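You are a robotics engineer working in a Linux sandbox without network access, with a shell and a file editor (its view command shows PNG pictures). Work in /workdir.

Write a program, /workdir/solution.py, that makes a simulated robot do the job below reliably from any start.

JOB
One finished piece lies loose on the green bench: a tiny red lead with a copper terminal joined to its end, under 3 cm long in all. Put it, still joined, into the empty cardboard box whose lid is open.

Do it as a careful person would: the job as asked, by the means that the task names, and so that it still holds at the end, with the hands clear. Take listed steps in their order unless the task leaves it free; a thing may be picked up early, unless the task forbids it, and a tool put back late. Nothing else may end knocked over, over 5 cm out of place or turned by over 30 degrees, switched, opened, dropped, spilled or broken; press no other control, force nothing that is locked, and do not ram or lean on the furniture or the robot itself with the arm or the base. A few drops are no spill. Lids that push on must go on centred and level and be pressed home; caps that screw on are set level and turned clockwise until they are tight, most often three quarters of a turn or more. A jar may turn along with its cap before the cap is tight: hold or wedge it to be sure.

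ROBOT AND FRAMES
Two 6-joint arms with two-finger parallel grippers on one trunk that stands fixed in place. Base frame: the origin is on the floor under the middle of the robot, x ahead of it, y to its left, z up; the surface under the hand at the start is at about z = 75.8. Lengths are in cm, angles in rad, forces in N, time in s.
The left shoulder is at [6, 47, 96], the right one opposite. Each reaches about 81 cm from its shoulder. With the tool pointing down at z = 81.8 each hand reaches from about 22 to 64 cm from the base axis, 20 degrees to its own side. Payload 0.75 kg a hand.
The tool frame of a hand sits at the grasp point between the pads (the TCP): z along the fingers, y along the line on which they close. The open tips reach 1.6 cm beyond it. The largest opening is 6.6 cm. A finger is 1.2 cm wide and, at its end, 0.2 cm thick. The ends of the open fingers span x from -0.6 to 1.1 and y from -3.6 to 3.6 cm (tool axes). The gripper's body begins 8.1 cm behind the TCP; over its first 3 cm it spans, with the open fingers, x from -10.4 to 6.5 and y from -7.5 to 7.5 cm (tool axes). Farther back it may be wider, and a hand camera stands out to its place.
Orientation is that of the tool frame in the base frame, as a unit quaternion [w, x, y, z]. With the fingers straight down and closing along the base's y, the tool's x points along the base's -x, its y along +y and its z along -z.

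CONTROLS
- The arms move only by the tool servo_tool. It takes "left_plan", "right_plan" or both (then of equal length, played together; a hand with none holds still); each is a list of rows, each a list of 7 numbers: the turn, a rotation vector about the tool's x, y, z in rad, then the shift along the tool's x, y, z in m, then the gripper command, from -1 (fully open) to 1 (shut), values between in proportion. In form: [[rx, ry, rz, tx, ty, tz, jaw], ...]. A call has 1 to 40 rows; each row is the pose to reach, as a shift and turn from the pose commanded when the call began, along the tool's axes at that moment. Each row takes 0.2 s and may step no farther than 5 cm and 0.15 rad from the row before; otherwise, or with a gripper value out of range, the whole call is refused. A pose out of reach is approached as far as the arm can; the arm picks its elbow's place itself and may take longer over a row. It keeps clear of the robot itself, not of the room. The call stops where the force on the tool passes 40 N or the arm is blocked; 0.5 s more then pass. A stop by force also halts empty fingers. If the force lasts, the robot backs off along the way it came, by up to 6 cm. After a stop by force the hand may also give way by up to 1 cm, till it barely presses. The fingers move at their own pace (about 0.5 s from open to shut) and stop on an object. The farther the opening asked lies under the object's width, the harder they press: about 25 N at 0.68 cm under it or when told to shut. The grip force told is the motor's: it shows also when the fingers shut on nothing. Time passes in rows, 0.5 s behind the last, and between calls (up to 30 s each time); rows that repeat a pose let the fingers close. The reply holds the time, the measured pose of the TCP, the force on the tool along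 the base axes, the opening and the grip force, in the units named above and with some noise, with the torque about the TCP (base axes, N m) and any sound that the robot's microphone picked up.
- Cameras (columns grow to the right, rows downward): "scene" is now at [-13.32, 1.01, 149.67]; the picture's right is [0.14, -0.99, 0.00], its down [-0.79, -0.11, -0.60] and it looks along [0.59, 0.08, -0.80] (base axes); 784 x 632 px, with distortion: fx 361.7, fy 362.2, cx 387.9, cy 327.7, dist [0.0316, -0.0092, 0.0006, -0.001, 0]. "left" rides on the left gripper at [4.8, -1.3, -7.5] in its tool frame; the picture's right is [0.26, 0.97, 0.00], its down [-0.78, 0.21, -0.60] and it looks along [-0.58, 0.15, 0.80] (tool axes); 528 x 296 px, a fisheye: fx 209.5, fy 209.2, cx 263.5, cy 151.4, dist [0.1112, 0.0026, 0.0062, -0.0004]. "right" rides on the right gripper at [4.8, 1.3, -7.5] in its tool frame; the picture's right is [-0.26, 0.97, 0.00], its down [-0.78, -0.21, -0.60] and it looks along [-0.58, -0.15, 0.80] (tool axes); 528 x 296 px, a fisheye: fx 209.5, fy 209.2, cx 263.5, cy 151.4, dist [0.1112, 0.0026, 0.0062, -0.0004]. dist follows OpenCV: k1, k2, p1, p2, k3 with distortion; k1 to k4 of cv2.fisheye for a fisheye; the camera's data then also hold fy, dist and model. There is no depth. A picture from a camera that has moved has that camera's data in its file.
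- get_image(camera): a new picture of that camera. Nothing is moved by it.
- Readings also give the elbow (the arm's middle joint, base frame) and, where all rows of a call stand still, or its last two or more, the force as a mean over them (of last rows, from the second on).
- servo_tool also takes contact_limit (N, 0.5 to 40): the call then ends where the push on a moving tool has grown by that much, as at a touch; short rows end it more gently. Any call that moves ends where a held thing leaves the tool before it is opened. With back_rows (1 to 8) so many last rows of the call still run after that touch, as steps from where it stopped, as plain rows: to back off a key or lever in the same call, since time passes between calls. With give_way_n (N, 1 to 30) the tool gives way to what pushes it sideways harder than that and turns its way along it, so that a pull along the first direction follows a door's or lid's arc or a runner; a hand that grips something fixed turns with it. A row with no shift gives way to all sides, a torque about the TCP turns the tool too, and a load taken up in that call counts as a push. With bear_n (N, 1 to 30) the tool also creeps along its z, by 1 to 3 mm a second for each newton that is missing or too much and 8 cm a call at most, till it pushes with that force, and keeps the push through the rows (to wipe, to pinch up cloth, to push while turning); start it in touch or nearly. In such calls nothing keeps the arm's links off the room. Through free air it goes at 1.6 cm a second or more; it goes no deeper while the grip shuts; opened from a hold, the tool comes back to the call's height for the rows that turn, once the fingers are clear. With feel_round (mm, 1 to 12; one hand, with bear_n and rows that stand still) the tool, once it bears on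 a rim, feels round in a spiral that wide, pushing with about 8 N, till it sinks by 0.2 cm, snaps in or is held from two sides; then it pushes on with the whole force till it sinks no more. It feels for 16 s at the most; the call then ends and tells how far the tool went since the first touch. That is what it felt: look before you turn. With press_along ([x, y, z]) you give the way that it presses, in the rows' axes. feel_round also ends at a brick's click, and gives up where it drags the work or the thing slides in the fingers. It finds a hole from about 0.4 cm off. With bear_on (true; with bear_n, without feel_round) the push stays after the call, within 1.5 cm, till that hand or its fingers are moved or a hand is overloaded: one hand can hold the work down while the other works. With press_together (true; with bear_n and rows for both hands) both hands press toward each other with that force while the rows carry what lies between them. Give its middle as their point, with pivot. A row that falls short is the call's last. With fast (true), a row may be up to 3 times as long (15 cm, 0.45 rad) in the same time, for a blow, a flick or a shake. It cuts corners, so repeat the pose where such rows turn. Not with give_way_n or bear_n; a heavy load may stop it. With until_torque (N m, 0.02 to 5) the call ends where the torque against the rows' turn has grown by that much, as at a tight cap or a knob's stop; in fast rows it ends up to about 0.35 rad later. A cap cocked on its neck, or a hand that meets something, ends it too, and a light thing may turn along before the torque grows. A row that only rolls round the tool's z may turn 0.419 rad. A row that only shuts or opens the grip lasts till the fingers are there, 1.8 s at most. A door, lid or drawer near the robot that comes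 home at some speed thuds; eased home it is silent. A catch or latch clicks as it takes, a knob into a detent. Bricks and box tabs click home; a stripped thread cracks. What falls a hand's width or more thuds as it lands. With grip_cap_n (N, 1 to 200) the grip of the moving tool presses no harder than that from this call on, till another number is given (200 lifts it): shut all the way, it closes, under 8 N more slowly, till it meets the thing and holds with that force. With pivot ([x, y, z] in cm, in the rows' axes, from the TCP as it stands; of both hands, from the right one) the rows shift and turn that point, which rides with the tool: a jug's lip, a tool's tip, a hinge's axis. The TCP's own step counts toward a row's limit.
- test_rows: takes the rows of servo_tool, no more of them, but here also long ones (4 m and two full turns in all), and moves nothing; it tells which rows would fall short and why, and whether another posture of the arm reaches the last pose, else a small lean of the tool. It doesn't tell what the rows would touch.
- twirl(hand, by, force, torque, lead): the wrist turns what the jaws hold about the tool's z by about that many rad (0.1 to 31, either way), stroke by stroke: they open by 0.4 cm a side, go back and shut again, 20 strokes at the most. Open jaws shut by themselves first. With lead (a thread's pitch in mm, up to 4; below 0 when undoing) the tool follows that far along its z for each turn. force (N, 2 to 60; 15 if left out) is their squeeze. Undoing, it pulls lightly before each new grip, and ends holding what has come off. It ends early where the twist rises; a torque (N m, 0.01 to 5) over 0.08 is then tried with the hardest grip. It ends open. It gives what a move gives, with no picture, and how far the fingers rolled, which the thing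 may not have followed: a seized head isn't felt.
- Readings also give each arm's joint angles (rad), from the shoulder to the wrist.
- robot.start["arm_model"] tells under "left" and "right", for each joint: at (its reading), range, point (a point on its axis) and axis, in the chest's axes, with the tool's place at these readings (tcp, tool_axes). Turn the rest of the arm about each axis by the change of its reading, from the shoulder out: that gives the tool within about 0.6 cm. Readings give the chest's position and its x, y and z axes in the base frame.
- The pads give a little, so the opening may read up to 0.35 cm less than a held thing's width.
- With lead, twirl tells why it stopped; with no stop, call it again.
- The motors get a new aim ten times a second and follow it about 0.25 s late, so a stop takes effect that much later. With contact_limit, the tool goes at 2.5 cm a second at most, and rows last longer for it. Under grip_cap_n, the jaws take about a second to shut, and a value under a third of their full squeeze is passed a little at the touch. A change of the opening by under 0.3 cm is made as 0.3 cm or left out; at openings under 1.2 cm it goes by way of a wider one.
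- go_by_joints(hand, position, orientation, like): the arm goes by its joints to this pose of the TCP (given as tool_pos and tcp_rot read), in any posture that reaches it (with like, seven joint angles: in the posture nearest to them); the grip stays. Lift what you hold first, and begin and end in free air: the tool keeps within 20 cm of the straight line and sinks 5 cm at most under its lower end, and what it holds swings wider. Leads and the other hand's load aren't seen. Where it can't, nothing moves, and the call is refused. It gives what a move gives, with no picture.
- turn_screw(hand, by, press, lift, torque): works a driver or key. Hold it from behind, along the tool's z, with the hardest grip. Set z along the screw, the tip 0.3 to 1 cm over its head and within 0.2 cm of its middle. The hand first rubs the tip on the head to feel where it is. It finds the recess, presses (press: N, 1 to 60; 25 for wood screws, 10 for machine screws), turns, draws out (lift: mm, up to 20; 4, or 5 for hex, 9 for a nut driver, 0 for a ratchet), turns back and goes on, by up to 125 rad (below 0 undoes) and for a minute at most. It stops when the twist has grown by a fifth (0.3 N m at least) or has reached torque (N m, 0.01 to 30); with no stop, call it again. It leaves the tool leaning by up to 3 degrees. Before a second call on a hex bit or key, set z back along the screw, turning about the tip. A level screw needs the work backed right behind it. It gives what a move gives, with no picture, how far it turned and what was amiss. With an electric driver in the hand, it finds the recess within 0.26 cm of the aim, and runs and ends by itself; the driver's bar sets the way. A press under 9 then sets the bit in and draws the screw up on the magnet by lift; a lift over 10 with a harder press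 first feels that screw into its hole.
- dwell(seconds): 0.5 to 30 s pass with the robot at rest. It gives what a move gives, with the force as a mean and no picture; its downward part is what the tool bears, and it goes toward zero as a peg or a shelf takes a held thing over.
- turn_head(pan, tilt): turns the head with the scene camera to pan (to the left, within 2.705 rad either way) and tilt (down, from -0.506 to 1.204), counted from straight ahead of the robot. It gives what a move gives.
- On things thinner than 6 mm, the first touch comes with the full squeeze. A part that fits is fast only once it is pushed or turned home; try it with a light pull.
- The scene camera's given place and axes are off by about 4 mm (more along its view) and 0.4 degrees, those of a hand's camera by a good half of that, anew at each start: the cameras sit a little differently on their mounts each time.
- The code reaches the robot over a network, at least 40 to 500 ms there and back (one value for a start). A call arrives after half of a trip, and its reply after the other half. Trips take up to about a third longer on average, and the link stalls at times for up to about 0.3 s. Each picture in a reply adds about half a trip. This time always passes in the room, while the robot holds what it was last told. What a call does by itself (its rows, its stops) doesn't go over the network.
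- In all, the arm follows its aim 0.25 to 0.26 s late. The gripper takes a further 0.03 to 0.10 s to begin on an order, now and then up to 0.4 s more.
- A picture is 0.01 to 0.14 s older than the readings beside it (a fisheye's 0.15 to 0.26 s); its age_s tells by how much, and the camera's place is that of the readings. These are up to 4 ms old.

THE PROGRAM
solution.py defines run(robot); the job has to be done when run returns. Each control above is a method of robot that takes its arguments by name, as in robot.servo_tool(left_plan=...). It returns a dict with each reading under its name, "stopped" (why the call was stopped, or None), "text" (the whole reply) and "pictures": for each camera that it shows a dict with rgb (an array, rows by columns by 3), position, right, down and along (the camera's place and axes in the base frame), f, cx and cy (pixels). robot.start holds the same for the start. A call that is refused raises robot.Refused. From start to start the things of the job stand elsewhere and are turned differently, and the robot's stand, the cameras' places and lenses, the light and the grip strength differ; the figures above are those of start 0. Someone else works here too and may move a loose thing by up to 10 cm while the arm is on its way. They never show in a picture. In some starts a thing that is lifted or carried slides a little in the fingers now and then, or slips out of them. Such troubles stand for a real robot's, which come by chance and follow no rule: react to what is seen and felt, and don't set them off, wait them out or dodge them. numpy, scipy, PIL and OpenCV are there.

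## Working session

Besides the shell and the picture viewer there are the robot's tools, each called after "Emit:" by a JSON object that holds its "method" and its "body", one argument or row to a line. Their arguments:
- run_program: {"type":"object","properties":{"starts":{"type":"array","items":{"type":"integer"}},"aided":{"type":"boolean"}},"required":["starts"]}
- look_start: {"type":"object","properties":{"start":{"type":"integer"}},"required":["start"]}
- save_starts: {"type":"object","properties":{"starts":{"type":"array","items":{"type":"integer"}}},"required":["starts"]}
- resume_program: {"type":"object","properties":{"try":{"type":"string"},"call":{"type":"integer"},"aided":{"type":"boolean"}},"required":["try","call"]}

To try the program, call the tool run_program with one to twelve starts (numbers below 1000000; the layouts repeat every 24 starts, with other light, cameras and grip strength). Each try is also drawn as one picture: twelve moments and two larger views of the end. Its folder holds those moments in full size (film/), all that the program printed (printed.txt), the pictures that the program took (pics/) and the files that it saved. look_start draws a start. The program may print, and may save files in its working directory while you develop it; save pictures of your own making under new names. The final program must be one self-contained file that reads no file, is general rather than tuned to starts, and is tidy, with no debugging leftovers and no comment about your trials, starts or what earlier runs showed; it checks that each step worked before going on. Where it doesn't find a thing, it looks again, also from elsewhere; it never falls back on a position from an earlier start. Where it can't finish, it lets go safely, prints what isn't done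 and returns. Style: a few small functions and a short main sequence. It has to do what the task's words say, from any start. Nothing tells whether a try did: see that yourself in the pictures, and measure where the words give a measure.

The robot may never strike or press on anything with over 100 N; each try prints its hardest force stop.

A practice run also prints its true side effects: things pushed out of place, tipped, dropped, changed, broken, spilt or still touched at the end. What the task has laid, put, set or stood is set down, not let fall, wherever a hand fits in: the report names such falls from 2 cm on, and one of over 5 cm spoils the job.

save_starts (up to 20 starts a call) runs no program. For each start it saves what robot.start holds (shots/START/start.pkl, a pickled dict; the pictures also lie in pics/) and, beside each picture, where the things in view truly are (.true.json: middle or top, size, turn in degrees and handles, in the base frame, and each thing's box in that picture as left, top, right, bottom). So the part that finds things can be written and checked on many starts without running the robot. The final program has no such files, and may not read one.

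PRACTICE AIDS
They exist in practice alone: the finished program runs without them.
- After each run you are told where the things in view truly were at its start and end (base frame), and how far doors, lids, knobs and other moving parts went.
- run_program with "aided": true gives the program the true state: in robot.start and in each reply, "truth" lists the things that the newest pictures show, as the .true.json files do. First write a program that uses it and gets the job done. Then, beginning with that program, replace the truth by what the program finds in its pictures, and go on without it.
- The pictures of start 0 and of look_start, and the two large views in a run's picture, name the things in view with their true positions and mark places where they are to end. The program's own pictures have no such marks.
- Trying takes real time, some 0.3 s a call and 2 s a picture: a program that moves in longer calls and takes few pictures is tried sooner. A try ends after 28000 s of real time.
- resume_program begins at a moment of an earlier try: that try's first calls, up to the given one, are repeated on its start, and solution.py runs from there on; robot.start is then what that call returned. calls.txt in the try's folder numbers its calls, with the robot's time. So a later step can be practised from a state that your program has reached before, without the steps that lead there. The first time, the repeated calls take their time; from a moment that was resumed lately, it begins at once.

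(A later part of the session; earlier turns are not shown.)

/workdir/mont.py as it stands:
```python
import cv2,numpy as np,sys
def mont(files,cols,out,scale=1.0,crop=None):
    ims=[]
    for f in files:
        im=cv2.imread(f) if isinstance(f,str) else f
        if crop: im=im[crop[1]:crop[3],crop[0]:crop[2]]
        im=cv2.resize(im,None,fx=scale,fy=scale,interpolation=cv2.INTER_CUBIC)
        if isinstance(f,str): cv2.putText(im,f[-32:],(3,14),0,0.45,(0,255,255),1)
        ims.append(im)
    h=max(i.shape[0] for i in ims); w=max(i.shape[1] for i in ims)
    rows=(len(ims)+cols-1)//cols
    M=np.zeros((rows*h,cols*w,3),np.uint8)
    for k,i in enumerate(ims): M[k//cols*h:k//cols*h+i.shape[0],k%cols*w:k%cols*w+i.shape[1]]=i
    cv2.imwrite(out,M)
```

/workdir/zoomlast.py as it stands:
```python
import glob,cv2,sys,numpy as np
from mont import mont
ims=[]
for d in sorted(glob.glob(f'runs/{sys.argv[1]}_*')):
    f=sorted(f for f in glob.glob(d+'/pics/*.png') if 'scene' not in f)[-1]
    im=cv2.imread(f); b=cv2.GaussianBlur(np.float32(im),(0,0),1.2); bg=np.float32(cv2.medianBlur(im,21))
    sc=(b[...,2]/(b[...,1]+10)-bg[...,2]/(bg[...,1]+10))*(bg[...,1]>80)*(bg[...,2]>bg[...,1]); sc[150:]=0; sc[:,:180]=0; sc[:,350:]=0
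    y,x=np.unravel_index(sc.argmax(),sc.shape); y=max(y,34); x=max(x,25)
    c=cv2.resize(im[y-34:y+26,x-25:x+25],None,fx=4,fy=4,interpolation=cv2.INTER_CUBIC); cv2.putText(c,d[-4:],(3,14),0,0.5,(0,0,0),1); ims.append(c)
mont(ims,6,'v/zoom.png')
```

View /workdir/v/last.png

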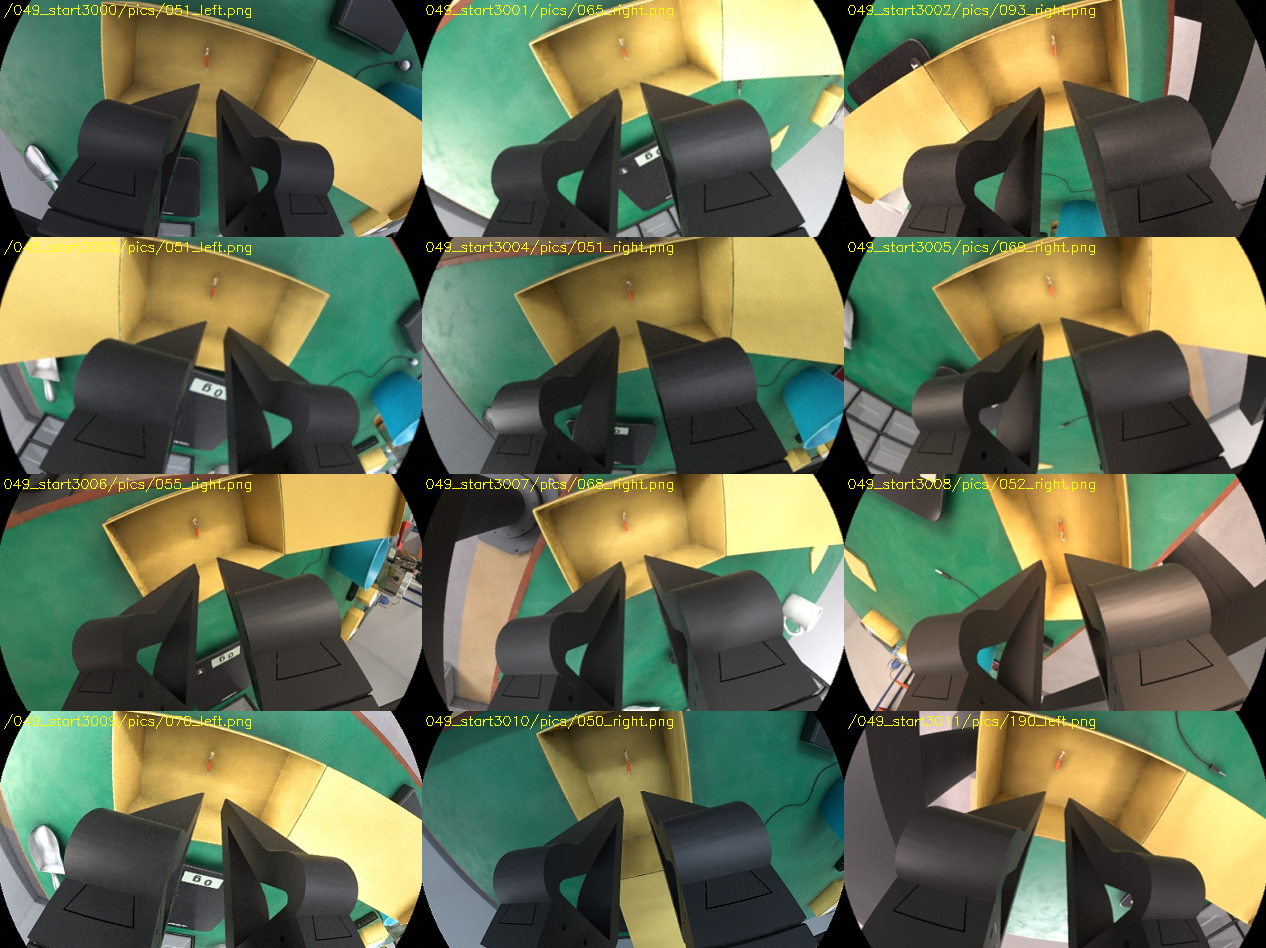

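Emit:
{"method": "run_program", "body": {
  "starts": [3012,3013,3014,3015,3016,3017,3018,3019,3020,3021,3022,3023]
}}

```text
start 3012: the program ran to its end; ended at 56 s after 47 calls; force stops 0; side effects: none; picture: runs/050_start3012/film.png
truly, at the start (base frame, cm): packing box middle [32.3, -4.8, 79.2], turned 102.0 degrees; packing box lid middle [18.3, -7.7, 86.4], turned to 150.0 degrees (shut 0.0, open 150.0); parts scale tare button middle [53.4, -4.5, 77.9], slid to -0.0 (shut 0.0, open 0.2); parts scoop middle [61.0, -25.0, 77.6], turned 0.0 degrees; power bank middle [30.5, 27.0, 77.1], turned -98.0 degrees; earphone cord middle [41.1, 26.2, 76.1]; earphone jack middle [51.6, 20.0, 76.3], turned -90.0 degrees; parts scale middle [62.0, 1.0, 76.9], turned -90.0 degrees; used blue glove middle [41.7, 37.0, 81.3]
truly, at the end (base frame, cm): packing box middle [32.3, -4.8, 79.2], turned 102.0 degrees; tea bottle cap middle [48.3, 50.7, 93.3], turned -162.0 degrees; used blue glove middle [41.7, 37.0, 81.3]; teal scrap pail middle [41.4, 37.4, 81.3], turned -90.0 degrees; earphone middle [34.3, 36.2, 76.7], turned -85.0 degrees; power bank middle [30.5, 27.0, 77.1], turned -98.0 degrees; phone middle [35.6, 49.8, 76.4], turned -102.0 degrees; tea bottle middle [48.3, 50.7, 85.0], turned -162.0 degrees; earphone cord middle [41.1, 26.2, 76.1]; packing box lid middle [18.3, -7.7, 86.4], turned to 150.0 degrees (shut 0.0, open 150.0); nipper handle middle [32.9, 68.3, 76.5], turned to -0.0 degrees (shut 0.0, open 13.0)
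truly, parts that move: packing box lid turns from 0 (shut) to 150 (open) degrees: 150 at the start, 150 to 150 on the way, 150 at the end; parts scale tare button slides from 0 (shut) to 2 (open) mm: -0 at the start, -0 to -0 on the way, -0 at the end; nipper handle turns from 0 (shut) to 13 (open) degrees: -0 at the start, -0 to -0 on the way, -0 at the end
The piece lies in the box.

start 3013: the program ran to its end; ended at 106 s after 77 calls; force stops 0; side effects: none; picture: runs/050_start3013/film.png
truly, at the start (base frame, cm): joined copper terminal middle [32.0, -15.0, 76.3], turned 0.0 degrees; packing box middle [36.6, -2.8, 79.2], turned 94.0 degrees; packing box lid middle [22.3, -3.7, 86.4], turned to 150.0 degrees (shut 0.0, open 150.0); power bank middle [30.5, 27.0, 77.1], turned -98.0 degrees; earphone cord middle [41.1, 26.2, 76.1]; earphone jack middle [51.6, 20.0, 76.3], turned -90.0 degrees; parts scale tare button middle [53.4, -4.5, 77.9], slid to -0.0 (shut 0.0, open 0.2); joined red lead middle [33.1, -14.9, 76.2], turned 0.0 degrees; used blue glove middle [41.7, 37.0, 81.3]; teal scrap pail middle [41.4, 37.4, 81.3], turned -90.0 degrees; parts scale middle [62.0, 1.0, 76.9], turned -90.0 degrees; earphone middle [34.3, 36.2, 76.7], turned -85.0 degrees
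truly, at the end (base frame, cm): joined copper terminal middle [35.2, -1.6, 76.6], turned 4.0 degrees; packing box middle [36.6, -2.8, 79.2], turned 94.0 degrees; tea bottle cap middle [48.3, 50.7, 93.3], turned -162.0 degrees; used blue glove middle [41.7, 37.0, 81.3]; teal scrap pail middle [41.4, 37.4, 81.3], turned -90.0 degrees; earphone middle [34.3, 36.2, 76.7], turned -85.0 degrees; power bank middle [30.5, 27.0, 77.1], turned -98.0 degrees; phone middle [35.6, 49.8, 76.4], turned -102.0 degrees; tea bottle middle [48.3, 50.7, 85.0], turned -162.0 degrees; earphone cord middle [41.1, 26.2, 76.1]; nipper handle middle [32.9, 68.3, 76.5], turned to -0.0 degrees (shut 0.0, open 13.0); packing box lid middle [22.3, -3.7, 86.4], turned to 150.0 degrees (shut 0.0, open 150.0)
truly, parts that move: packing box lid turns from 0 (shut) to 150 (open) degrees: 150 at the start, 150 to 150 on the way, 150 at the end; parts scale tare button slides from 0 (shut) to 2 (open) mm: -0 at the start, -0 to -0 on the way, -0 at the end; nipper handle turns from 0 (shut) to 13 (open) degrees: -0 at the start, -0 to -0 on the way, -0 at the end
The piece lies in the box.

start 3014: the program ran to its end; ended at 117 s after 96 calls; force stops 0; side effects: none; picture: runs/050_start3014/film.png
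truly, at the start (base frame, cm): packing box middle [46.7, 12.2, 79.2], turned -13.0 degrees; packing box lid middle [49.9, 26.1, 86.4], turned to 150.0 degrees (shut 0.0, open 150.0); power bank middle [35.5, 37.0, 77.1], turned -98.0 degrees; parts scale tare button middle [58.4, 5.5, 77.9], slid to -0.0 (shut 0.0, open 0.2); earphone cord middle [46.1, 36.2, 76.1]
truly, at the end (base frame, cm): joined copper terminal middle [45.8, 13.1, 76.7], turned -13.0 degrees; packing box middle [46.7, 12.2, 79.2], turned -13.0 degrees; power bank middle [35.5, 37.0, 77.1], turned -98.0 degrees; earphone middle [39.3, 46.2, 76.7], turned -85.0 degrees; used blue glove middle [46.7, 47.0, 81.3]; teal scrap pail middle [46.4, 47.4, 81.3], turned -90.0 degrees; packing box lid middle [49.9, 26.1, 86.4], turned to 150.0 degrees (shut 0.0, open 150.0); tea bottle cap middle [53.3, 60.7, 93.3], turned -162.0 degrees; earphone cord middle [46.1, 36.2, 76.1]; phone middle [40.6, 59.8, 76.4], turned -102.0 degrees; tea bottle middle [53.3, 60.7, 85.0], turned -162.0 degrees
truly, parts that move: packing box lid turns from 0 (shut) to 150 (open) degrees: 150 at the start, 150 to 150 on the way, 150 at the end; parts scale tare button slides from 0 (shut) to 2 (open) mm: -0 at the start, -0 to -0 on the way, -0 at the end
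The piece lies in the box.

start 3015: the program ran to its end; ended at 84 s after 63 calls; force stops 0; side effects: none; picture: runs/050_start3015/film.png
truly, at the start (base frame, cm): packing box middle [39.2, 2.5, 79.2], turned -133.0 degrees; packing box lid middle [49.6, -7.3, 86.4], turned to 150.0 degrees (shut 0.0, open 150.0); parts scale tare button middle [53.4, 0.5, 77.9], slid to -0.0 (shut 0.0, open 0.2); power bank middle [30.5, 32.0, 77.1], turned -98.0 degrees; parts scoop middle [61.0, -20.0, 77.6], turned 0.0 degrees; earphone cord middle [41.1, 31.2, 76.1]; earphone jack middle [51.6, 25.0, 76.3], turned -90.0 degrees; used blue glove middle [41.7, 42.0, 81.3]; parts scale middle [62.0, 6.0, 76.9], turned -90.0 degrees; teal scrap pail middle [41.4, 42.4, 81.3], turned -90.0 degrees; earphone middle [34.3, 41.2, 76.7], turned -85.0 degrees
truly, at the end (base frame, cm): packing box middle [39.2, 2.5, 79.2], turned -133.0 degrees; used blue glove middle [41.7, 42.0, 81.3]; tea bottle cap middle [48.3, 55.7, 93.3], turned -162.0 degrees; teal scrap pail middle [41.4, 42.4, 81.3], turned -90.0 degrees; power bank middle [30.5, 32.0, 77.1], turned -98.0 degrees; earphone middle [34.3, 41.2, 76.7], turned -85.0 degrees; phone middle [35.6, 54.8, 76.4], turned -102.0 degrees; tea bottle middle [48.3, 55.7, 85.0], turned -162.0 degrees; earphone cord middle [41.1, 31.2, 76.1]; earphone jack middle [51.6, 25.0, 76.3], turned -90.0 degrees
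truly, parts that move: packing box lid turns from 0 (shut) to 150 (open) degrees: 150 at the start, 150 to 150 on the way, 150 at the end; parts scale tare button slides from 0 (shut) to 2 (open) mm: -0 at the start, -0 to -0 on the way, -0 at the end
The piece lies in the box.

start 3016: the program ran to its end; ended at 62 s after 49 calls; force stops 0; side effects: none; picture: runs/050_start3016/film.png
truly, at the start (base frame, cm): joined copper terminal middle [27.0, -5.0, 76.3], turned 0.0 degrees; packing box middle [33.3, 6.6, 79.2], turned -23.0 degrees; packing box lid middle [38.9, 19.7, 86.4], turned to 150.0 degrees (shut 0.0, open 150.0); joined red lead middle [28.1, -4.9, 76.2], turned 0.0 degrees; parts scoop middle [56.0, -15.0, 77.6], turned 0.0 degrees; parts scale tare button middle [48.4, 5.5, 77.9], slid to -0.0 (shut 0.0, open 0.2); earphone jack middle [46.6, 30.0, 76.3], turned -90.0 degrees; earphone cord middle [36.1, 36.2, 76.1]; power bank middle [25.5, 37.0, 77.1], turned -98.0 degrees; parts scale middle [57.0, 11.0, 76.9], turned -90.0 degrees; used blue glove middle [36.7, 47.0, 81.3]; teal scrap pail middle [36.4, 47.4, 81.3], turned -90.0 degrees; earphone middle [29.3, 46.2, 76.7], turned -85.0 degrees
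truly, at the end (base frame, cm): joined copper terminal middle [32.6, 8.0, 76.7], turned -24.0 degrees; packing box middle [33.3, 6.6, 79.2], turned -23.0 degrees; used blue glove middle [36.7, 47.0, 81.3]; teal scrap pail middle [36.4, 47.4, 81.3], turned -90.0 degrees; tea bottle cap middle [43.3, 60.7, 93.3], turned -162.0 degrees; power bank middle [25.5, 37.0, 77.1], turned -98.0 degrees; earphone middle [29.3, 46.2, 76.7], turned -85.0 degrees; packing box lid middle [38.9, 19.7, 86.4], turned to 150.0 degrees (shut 0.0, open 150.0); earphone cord middle [36.1, 36.2, 76.1]; tea bottle middle [43.3, 60.7, 85.0], turned -162.0 degrees; phone middle [30.6, 59.8, 76.4], turned -102.0 degrees
truly, parts that move: packing box lid turns from 0 (shut) to 150 (open) degrees: 150 at the start, 150 to 150 on the way, 150 at the end; parts scale tare button slides from 0 (shut) to 2 (open) mm: -0 at the start, -0 to -0 on the way, -0 at the end
The piece lies in the box.

start 3017: the program ran to its end; ended at 95 s after 88 calls; force stops 0; side effects: none; picture: runs/050_start3017/film.png
truly, at the start (base frame, cm): packing box middle [36.6, 3.2, 79.2], turned -1.0 degrees; packing box lid middle [36.9, 17.5, 86.4], turned to 150.0 degrees (shut 0.0, open 150.0); power bank middle [35.5, 27.0, 77.1], turned -98.0 degrees; earphone cord middle [46.1, 26.2, 76.1]; used blue glove middle [46.7, 37.0, 81.3]; teal scrap pail middle [46.4, 37.4, 81.3], turned -90.0 degrees; earphone middle [39.3, 36.2, 76.7], turned -85.0 degrees; parts scale tare button middle [58.4, -4.5, 77.9], slid to -0.0 (shut 0.0, open 0.2); parts scale middle [67.0, 1.0, 76.9], turned -90.0 degrees
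truly, at the end (base frame, cm): packing box middle [36.6, 3.2, 79.2], turned -1.0 degrees; packing box lid middle [36.9, 17.5, 86.4], turned to 150.0 degrees (shut 0.0, open 150.0); tea bottle cap middle [53.3, 50.7, 93.3], turned -162.0 degrees; earphone middle [39.3, 36.2, 76.7], turned -85.0 degrees; used blue glove middle [46.7, 37.0, 81.3]; power bank middle [35.5, 27.0, 77.1], turned -98.0 degrees; teal scrap pail middle [46.4, 37.4, 81.3], turned -90.0 degrees; phone middle [40.6, 49.8, 76.4], turned -102.0 degrees; tea bottle middle [53.3, 50.7, 85.0], turned -162.0 degrees; earphone cord middle [46.1, 26.2, 76.1]; nipper handle middle [37.9, 68.3, 76.5], turned to -0.0 degrees (shut 0.0, open 13.0)
truly, parts that move: packing box lid turns from 0 (shut) to 150 (open) degrees: 150 at the start, 150 to 150 on the way, 150 at the end; parts scale tare button slides from 0 (shut) to 2 (open) mm: -0 at the start, -0 to -0 on the way, -0 at the end; nipper handle turns from 0 (shut) to 13 (open) degrees: -0 at the start, -0 to -0 on the way, -0 at the end
The piece lies in the box.

start 3018: the program ran to its end; ended at 56 s after 47 calls; force stops 0; side effects: none; picture: runs/050_start3018/film.png
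truly, at the start (base frame, cm): packing box middle [40.9, 4.8, 79.2], turned -100.0 degrees; packing box lid middle [55.0, 2.3, 86.4], turned to 150.0 degrees (shut 0.0, open 150.0); power bank middle [30.5, 32.0, 77.1], turned -98.0 degrees; earphone cord middle [41.1, 31.2, 76.1]; parts scoop middle [61.0, -20.0, 77.6], turned 0.0 degrees; earphone jack middle [51.6, 25.0, 76.3], turned -90.0 degrees; used blue glove middle [41.7, 42.0, 81.3]; teal scrap pail middle [41.4, 42.4, 81.3], turned -90.0 degrees; parts scale middle [62.0, 6.0, 76.9], turned -90.0 degrees
truly, at the end (base frame, cm): packing box middle [40.9, 4.8, 79.2], turned -100.0 degrees; used blue glove middle [41.7, 42.0, 81.3]; tea bottle cap middle [48.3, 55.7, 93.3], turned -162.0 degrees; teal scrap pail middle [41.4, 42.4, 81.3], turned -90.0 degrees; power bank middle [30.5, 32.0, 77.1], turned -98.0 degrees; earphone middle [34.3, 41.2, 76.7], turned -85.0 degrees; phone middle [35.6, 54.8, 76.4], turned -102.0 degrees; tea bottle middle [48.3, 55.7, 85.0], turned -162.0 degrees; earphone cord middle [41.1, 31.2, 76.1]; earphone jack middle [51.6, 25.0, 76.3], turned -90.0 degrees
truly, parts that move: packing box lid turns from 0 (shut) to 150 (open) degrees: 150 at the start, 150 to 150 on the way, 150 at the end
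The piece lies in the box.

start 3019: the program ran to its end; ended at 87 s after 64 calls; force stops 0; side effects: none; picture: runs/050_start3019/film.png
truly, at the start (base frame, cm): packing box middle [45.9, 9.8, 79.2], turned -133.0 degrees; packing box lid middle [56.4, 0.1, 86.4], turned to 150.0 degrees (shut 0.0, open 150.0); power bank middle [35.5, 37.0, 77.1], turned -98.0 degrees; parts scoop middle [66.0, -15.0, 77.6], turned 0.0 degrees; earphone cord middle [46.1, 36.2, 76.1]; used blue glove middle [46.7, 47.0, 81.3]; teal scrap pail middle [46.4, 47.4, 81.3], turned -90.0 degrees
truly, at the end (base frame, cm): joined copper terminal middle [45.6, 7.7, 76.7], turned 47.0 degrees; packing box middle [45.9, 9.8, 79.2], turned -133.0 degrees; power bank middle [35.5, 37.0, 77.1], turned -98.0 degrees; earphone middle [39.3, 46.2, 76.7], turned -85.0 degrees; used blue glove middle [46.7, 47.0, 81.3]; teal scrap pail middle [46.4, 47.4, 81.3], turned -90.0 degrees; tea bottle cap middle [53.3, 60.7, 93.3], turned -162.0 degrees; earphone cord middle [46.1, 36.2, 76.1]; phone middle [40.6, 59.8, 76.4], turned -102.0 degrees; tea bottle middle [53.3, 60.7, 85.0], turned -162.0 degrees
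truly, parts that move: packing box lid turns from 0 (shut) to 150 (open) degrees: 150 at the start, 150 to 150 on the way, 150 at the end
The piece lies in the box.

start 3020: the program ran to its end; ended at 102 s after 93 calls; force stops 0; side effects: none; picture: runs/050_start3020/film.png
truly, at the start (base frame, cm): packing box middle [54.2, 3.3, 79.2], turned -36.0 degrees; packing box lid middle [62.5, 14.8, 86.4], turned to 150.0 degrees (shut 0.0, open 150.0); parts scoop middle [57.3, -29.0, 77.6], turned -45.0 degrees
truly, at the end (base frame, cm): joined copper terminal middle [55.6, 3.7, 76.7], turned -10.0 degrees; packing box middle [54.3, 3.3, 79.2], turned -36.0 degrees
truly, parts that move: packing box lid turns from 0 (shut) to 150 (open) degrees: 150 at the start, 150 to 150 on the way, 150 at the end; parts scale tare button slides from 0 (shut) to 2 (open) mm: -0 at the start, -0 to -0 on the way, -0 at the end
The piece lies in the box.

start 3021: the program ran to its end; ended at 73 s after 61 calls; force stops 0; side effects: none; picture: runs/050_start3021/film.png
truly, at the start (base frame, cm): joined copper terminal middle [27.0, -15.0, 76.3], turned 0.0 degrees; packing box middle [31.9, 1.1, 79.2], turned 80.0 degrees; packing box lid middle [17.8, 3.5, 86.4], turned to 150.0 degrees (shut 0.0, open 150.0); parts scale tare button middle [48.4, -4.5, 77.9], slid to -0.0 (shut 0.0, open 0.2); joined red lead middle [28.1, -14.9, 76.2], turned 0.0 degrees; parts scoop middle [56.0, -25.0, 77.6], turned 0.0 degrees; earphone jack middle [46.6, 20.0, 76.3], turned -90.0 degrees; parts scale middle [57.0, 1.0, 76.9], turned -90.0 degrees; earphone cord middle [36.1, 26.2, 76.1]; power bank middle [25.5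, 27.0, 77.1], turned -98.0 degrees; top right parts cabinet drawer middle [83.0, -26.6, 100.8], slid to 0.0 (shut 0.0, open 12.5); used blue glove middle [36.7, 37.0, 81.3]; teal scrap pail middle [36.4, 37.4, 81.3], turned -90.0 degrees; second right parts cabinet drawer middle [83.0, -26.6, 93.5], slid to 0.0 (shut 0.0, open 12.5); earphone middle [29.3, 36.2, 76.7], turned -85.0 degrees; top third parts cabinet drawer middle [83.0, -16.9, 100.8], slid to 0.0 (shut 0.0, open 12.5)
truly, at the end (base frame, cm): joined copper terminal middle [32.7, -0.5, 76.7], turned 74.0 degrees; packing box middle [31.9, 1.1, 79.2], turned 80.0 degrees; tea bottle cap middle [43.3, 50.7, 93.3], turned -162.0 degrees; used blue glove middle [36.7, 37.0, 81.3]; teal scrap pail middle [36.4, 37.4, 81.3], turned -90.0 degrees; earphone middle [29.3, 36.2, 76.7], turned -85.0 degrees; tea bottle middle [43.3, 50.7, 85.0], turned -162.0 degrees; power bank middle [25.5, 27.0, 77.1], turned -98.0 degrees; phone middle [30.6, 49.8, 76.4], turned -102.0 degrees; earphone cord middle [36.1, 26.2, 76.1]; nipper handle middle [27.9, 68.3, 76.5], turned to -0.0 degrees (shut 0.0, open 13.0); packing box lid middle [17.8, 3.5, 86.4], turned to 150.0 degrees (shut 0.0, open 150.0); earphone jack middle [46.6, 20.0, 76.3], turned -90.0 degrees; blue wire nippers middle [28.4, 72.0, 76.5], turned -90.0 degrees
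truly, parts that move: packing box lid turns from 0 (shut) to 150 (open) degrees: 150 at the start, 150 to 150 on the way, 150 at the end; parts scale tare button slides from 0 (shut) to 2 (open) mm: -0 at the start, -0 to -0 on the way, -0 at the end; top right parts cabinet drawer slides from 0 (shut) to 125 (open) mm: 0 at the start, 0 to 0 on the way, 0 at the end; second right parts cabinet drawer slides from 0 (shut) to 125 (open) mm: 0 at the start, 0 to 0 on the way, 0 at the end; top third parts cabinet drawer slides from 0 (shut) to 125 (open) mm: 0 at the start, 0 to 0 on the way, 0 at the end; nipper handle turns from 0 (shut) to 13 (open) degrees: -0 at the start, -0 to -0 on the way, -0 at the end
The piece lies in the box.

start 3022: the program ran to its end; ended at 75 s after 48 calls; force stops 0; side effects: none; picture: runs/050_start3022/film.png
truly, at the start (base frame, cm): packing box middle [35.5, 3.6, 79.2], turned 4.0 degrees; packing box lid middle [34.4, 17.8, 86.4], turned to 150.0 degrees (shut 0.0, open 150.0); power bank middle [35.5, 32.0, 77.1], turned -98.0 degrees; earphone cord middle [46.1, 31.2, 76.1]; parts scale tare button middle [58.4, 0.5, 77.9], slid to -0.0 (shut 0.0, open 0.2)
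truly, at the end (base frame, cm): packing box middle [35.5, 3.6, 79.2], turned 4.0 degrees; packing box lid middle [34.4, 17.8, 86.4], turned to 150.0 degrees (shut 0.0, open 150.0); power bank middle [35.5, 32.0, 77.1], turned -98.0 degrees; earphone middle [39.3, 41.2, 76.7], turned -85.0 degrees; used blue glove middle [46.7, 42.0, 81.3]; teal scrap pail middle [46.4, 42.4, 81.3], turned -90.0 degrees; tea bottle cap middle [53.3, 55.7, 93.3], turned -162.0 degrees; phone middle [40.6, 54.8, 76.4], turned -102.0 degrees; earphone cord middle [46.1, 31.2, 76.1]; tea bottle middle [53.3, 55.7, 85.0], turned -162.0 degrees
truly, parts that move: packing box lid turns from 0 (shut) to 150 (open) degrees: 150 at the start, 150 to 150 on the way, 150 at the end; parts scale tare button slides from 0 (shut) to 2 (open) mm: -0 at the start, -0 to -0 on the way, -0 at the end
The piece lies in the box.

start 3023: the program ran to its end; ended at 91 s after 63 calls; force stops 0; side effects: none; picture: runs/050_start3023/film.png
truly, at the start (base frame, cm): joined copper terminal middle [32.0, -5.0, 76.3], turned 0.0 degrees; packing box middle [40.2, 10.3, 79.2], turned -161.0 degrees; packing box lid middle [44.8, -3.2, 86.4], turned to 150.0 degrees (shut 0.0, open 150.0); power bank middle [30.5, 37.0, 77.1], turned -98.0 degrees; joined red lead middle [33.1, -4.9, 76.2], turned 0.0 degrees; earphone cord middle [41.1, 36.2, 76.1]; earphone jack middle [51.6, 30.0, 76.3], turned -90.0 degrees; parts scale tare button middle [53.4, 5.5, 77.9], slid to -0.0 (shut 0.0, open 0.2); used blue glove middle [41.7, 47.0, 81.3]; teal scrap pail middle [41.4, 47.4, 81.3], turned -90.0 degrees; earphone middle [34.3, 46.2, 76.7], turned -85.0 degrees; parts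 scale middle [62.0, 11.0, 76.9], turned -90.0 degrees; tea bottle cap middle [48.3, 60.7, 93.3], turned -162.0 degrees
truly, at the end (base frame, cm): joined copper terminal middle [38.5, 10.1, 76.7], turned 19.0 degrees; packing box middle [40.2, 10.3, 79.2], turned -161.0 degrees; power bank middle [30.5, 37.0, 77.1], turned -98.0 degrees; used blue glove middle [41.7, 47.0, 81.3]; teal scrap pail middle [41.4, 47.4, 81.3], turned -90.0 degrees; earphone middle [34.3, 46.2, 76.7], turned -85.0 degrees; tea bottle cap middle [48.3, 60.7, 93.3], turned -162.0 degrees; earphone cord middle [41.1, 36.2, 76.1]; phone middle [35.6, 59.8, 76.4], turned -102.0 degrees; tea bottle middle [48.3, 60.7, 85.0], turned -162.0 degrees; earphone jack middle [51.6, 30.0, 76.3], turned -90.0 degrees
truly, parts that move: packing box lid turns from 0 (shut) to 150 (open) degrees: 150 at the start, 150 to 150 on the way, 150 at the end; parts scale tare button slides from 0 (shut) to 2 (open) mm: -0 at the start, -0 to -0 on the way, -0 at the end
The piece lies in the box.
```

```bash
cd /workdir && python zoomlast.py 050 && python -c "
import glob
from mont import mont
fs=[sorted(f for f in glob.glob(d+'/pics/*.png') if 'scene' not in f)[-1] for d in sorted(glob.glob('runs/050_*'))]
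mont(fs,3,'v/last.png',scale=0.8)
"; for d in runs/049_* runs/050_*; do cmp -s $d/solution.py solution.py || echo differs $d; done; for s in 3013 3014 3017 3020; do echo $s; ls runs/050_start$s/pics | grep png | sed 's/.png//' | tr '\n' ' '; echo; done; head -5 runs/050_start3020/calls.txt
```

```text
3013
000_left 000_right 000_scene 005_scene 007_scene 008_right 010_scene 011_right 013_scene 014_right 016_right 017_right 021_right 023_right 028_right 034_right 035_right 039_right 042_right 047_right 053_right 054_right 057_right 060_right 065_right 072_scene 075_right 077_right 079_right 088_right 
3014
000_left 000_right 000_scene 005_scene 008_scene 009_left 011_scene 012_left 014_scene 015_left 017_left 018_left 021_left 024_left 029_left 035_left 036_left 039_left 042_left 047_left 052_left 054_left 058_left 061_left 066_left 072_left 073_left 078_left 081_left 086_left 094_scene 096_left 100_left 102_left 110_left 
3017
000_left 000_right 000_scene 005_scene 007_scene 008_right 010_scene 011_right 013_scene 014_right 016_right 017_right 020_right 023_right 028_right 033_right 034_right 038_right 040_right 045_right 051_right 052_right 055_right 058_right 062_right 063_right 067_right 069_right 074_right 082_scene 084_right 086_right 089_right 098_right 
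3020
000_left 000_right 000_scene 005_scene 008_scene 009_left 011_scene 012_left 014_scene 015_left 017_left 018_left 020_left 023_left 028_left 034_left 035_left 040_left 043_left 048_left 055_left 056_left 058_left 060_left 066_left 071_left 072_left 076_left 078_left 083_left 091_scene 093_left 095_left 098_left 106_left 
1 2.1 s servo_tool
2 4.0 s servo_tool
3 5.2 s turn_head
4 5.2 s get_image
5 10.7 s servo_tool
```

View /workdir/v/zoom.png

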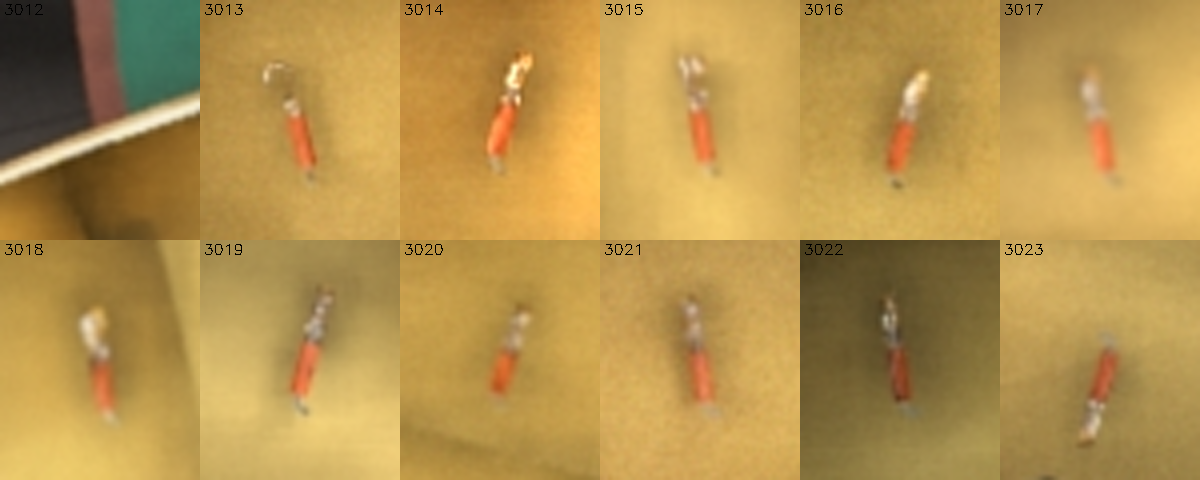

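View /workdir/v/last.png

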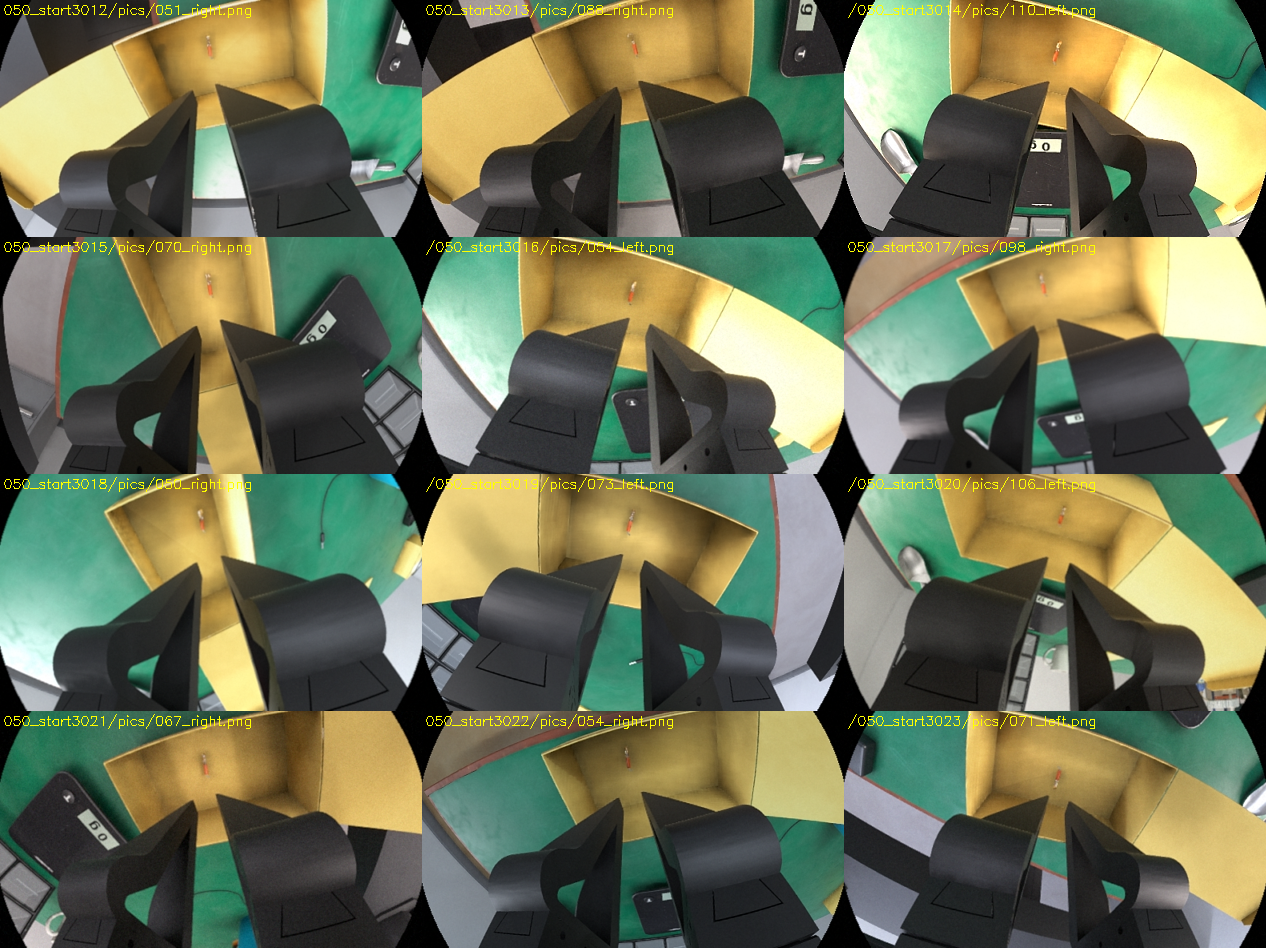

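```bash
cd /workdir && python -c "
import cv2
from mont import mont
def c(f,x,y,r=32,s=7):
    im=cv2.imread('runs/'+f); o=cv2.resize(im[max(y-r,0):y+r,x-r:x+r],None,fx=s,fy=s,interpolation=cv2.INTER_CUBIC); cv2.putText(o,f[-27:],(3,14),0,0.5,(0,0,255),1); return o
mont([c('050_start3012/pics/051_right.png',262,57),c('050_start3013/pics/088_right.png',263,55),c('050_start3013/pics/079_right.png',255,100)],3,'v/z2.png')
"; cat runs/050_start3013/printed.txt; ls runs/050_start3013/film; grep -il 'pop\|snap' runs/05*/calls.txt runs/049*/calls.txt
```

```text
The piece lies in the box.
00_0s.png
01_6s.png
02_14s.png
03_22s.png
04_33s.png
05_45s.png
06_52s.png
07_65s.png
08_77s.png
09_86s.png
10_97s.png
11_106s.png
```

View /workdir/v/z2.png

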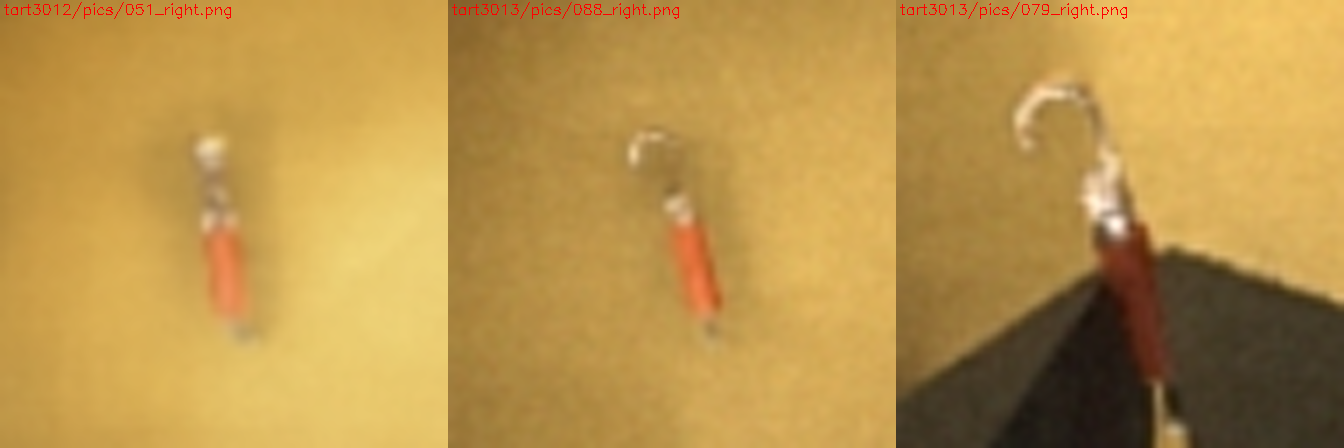

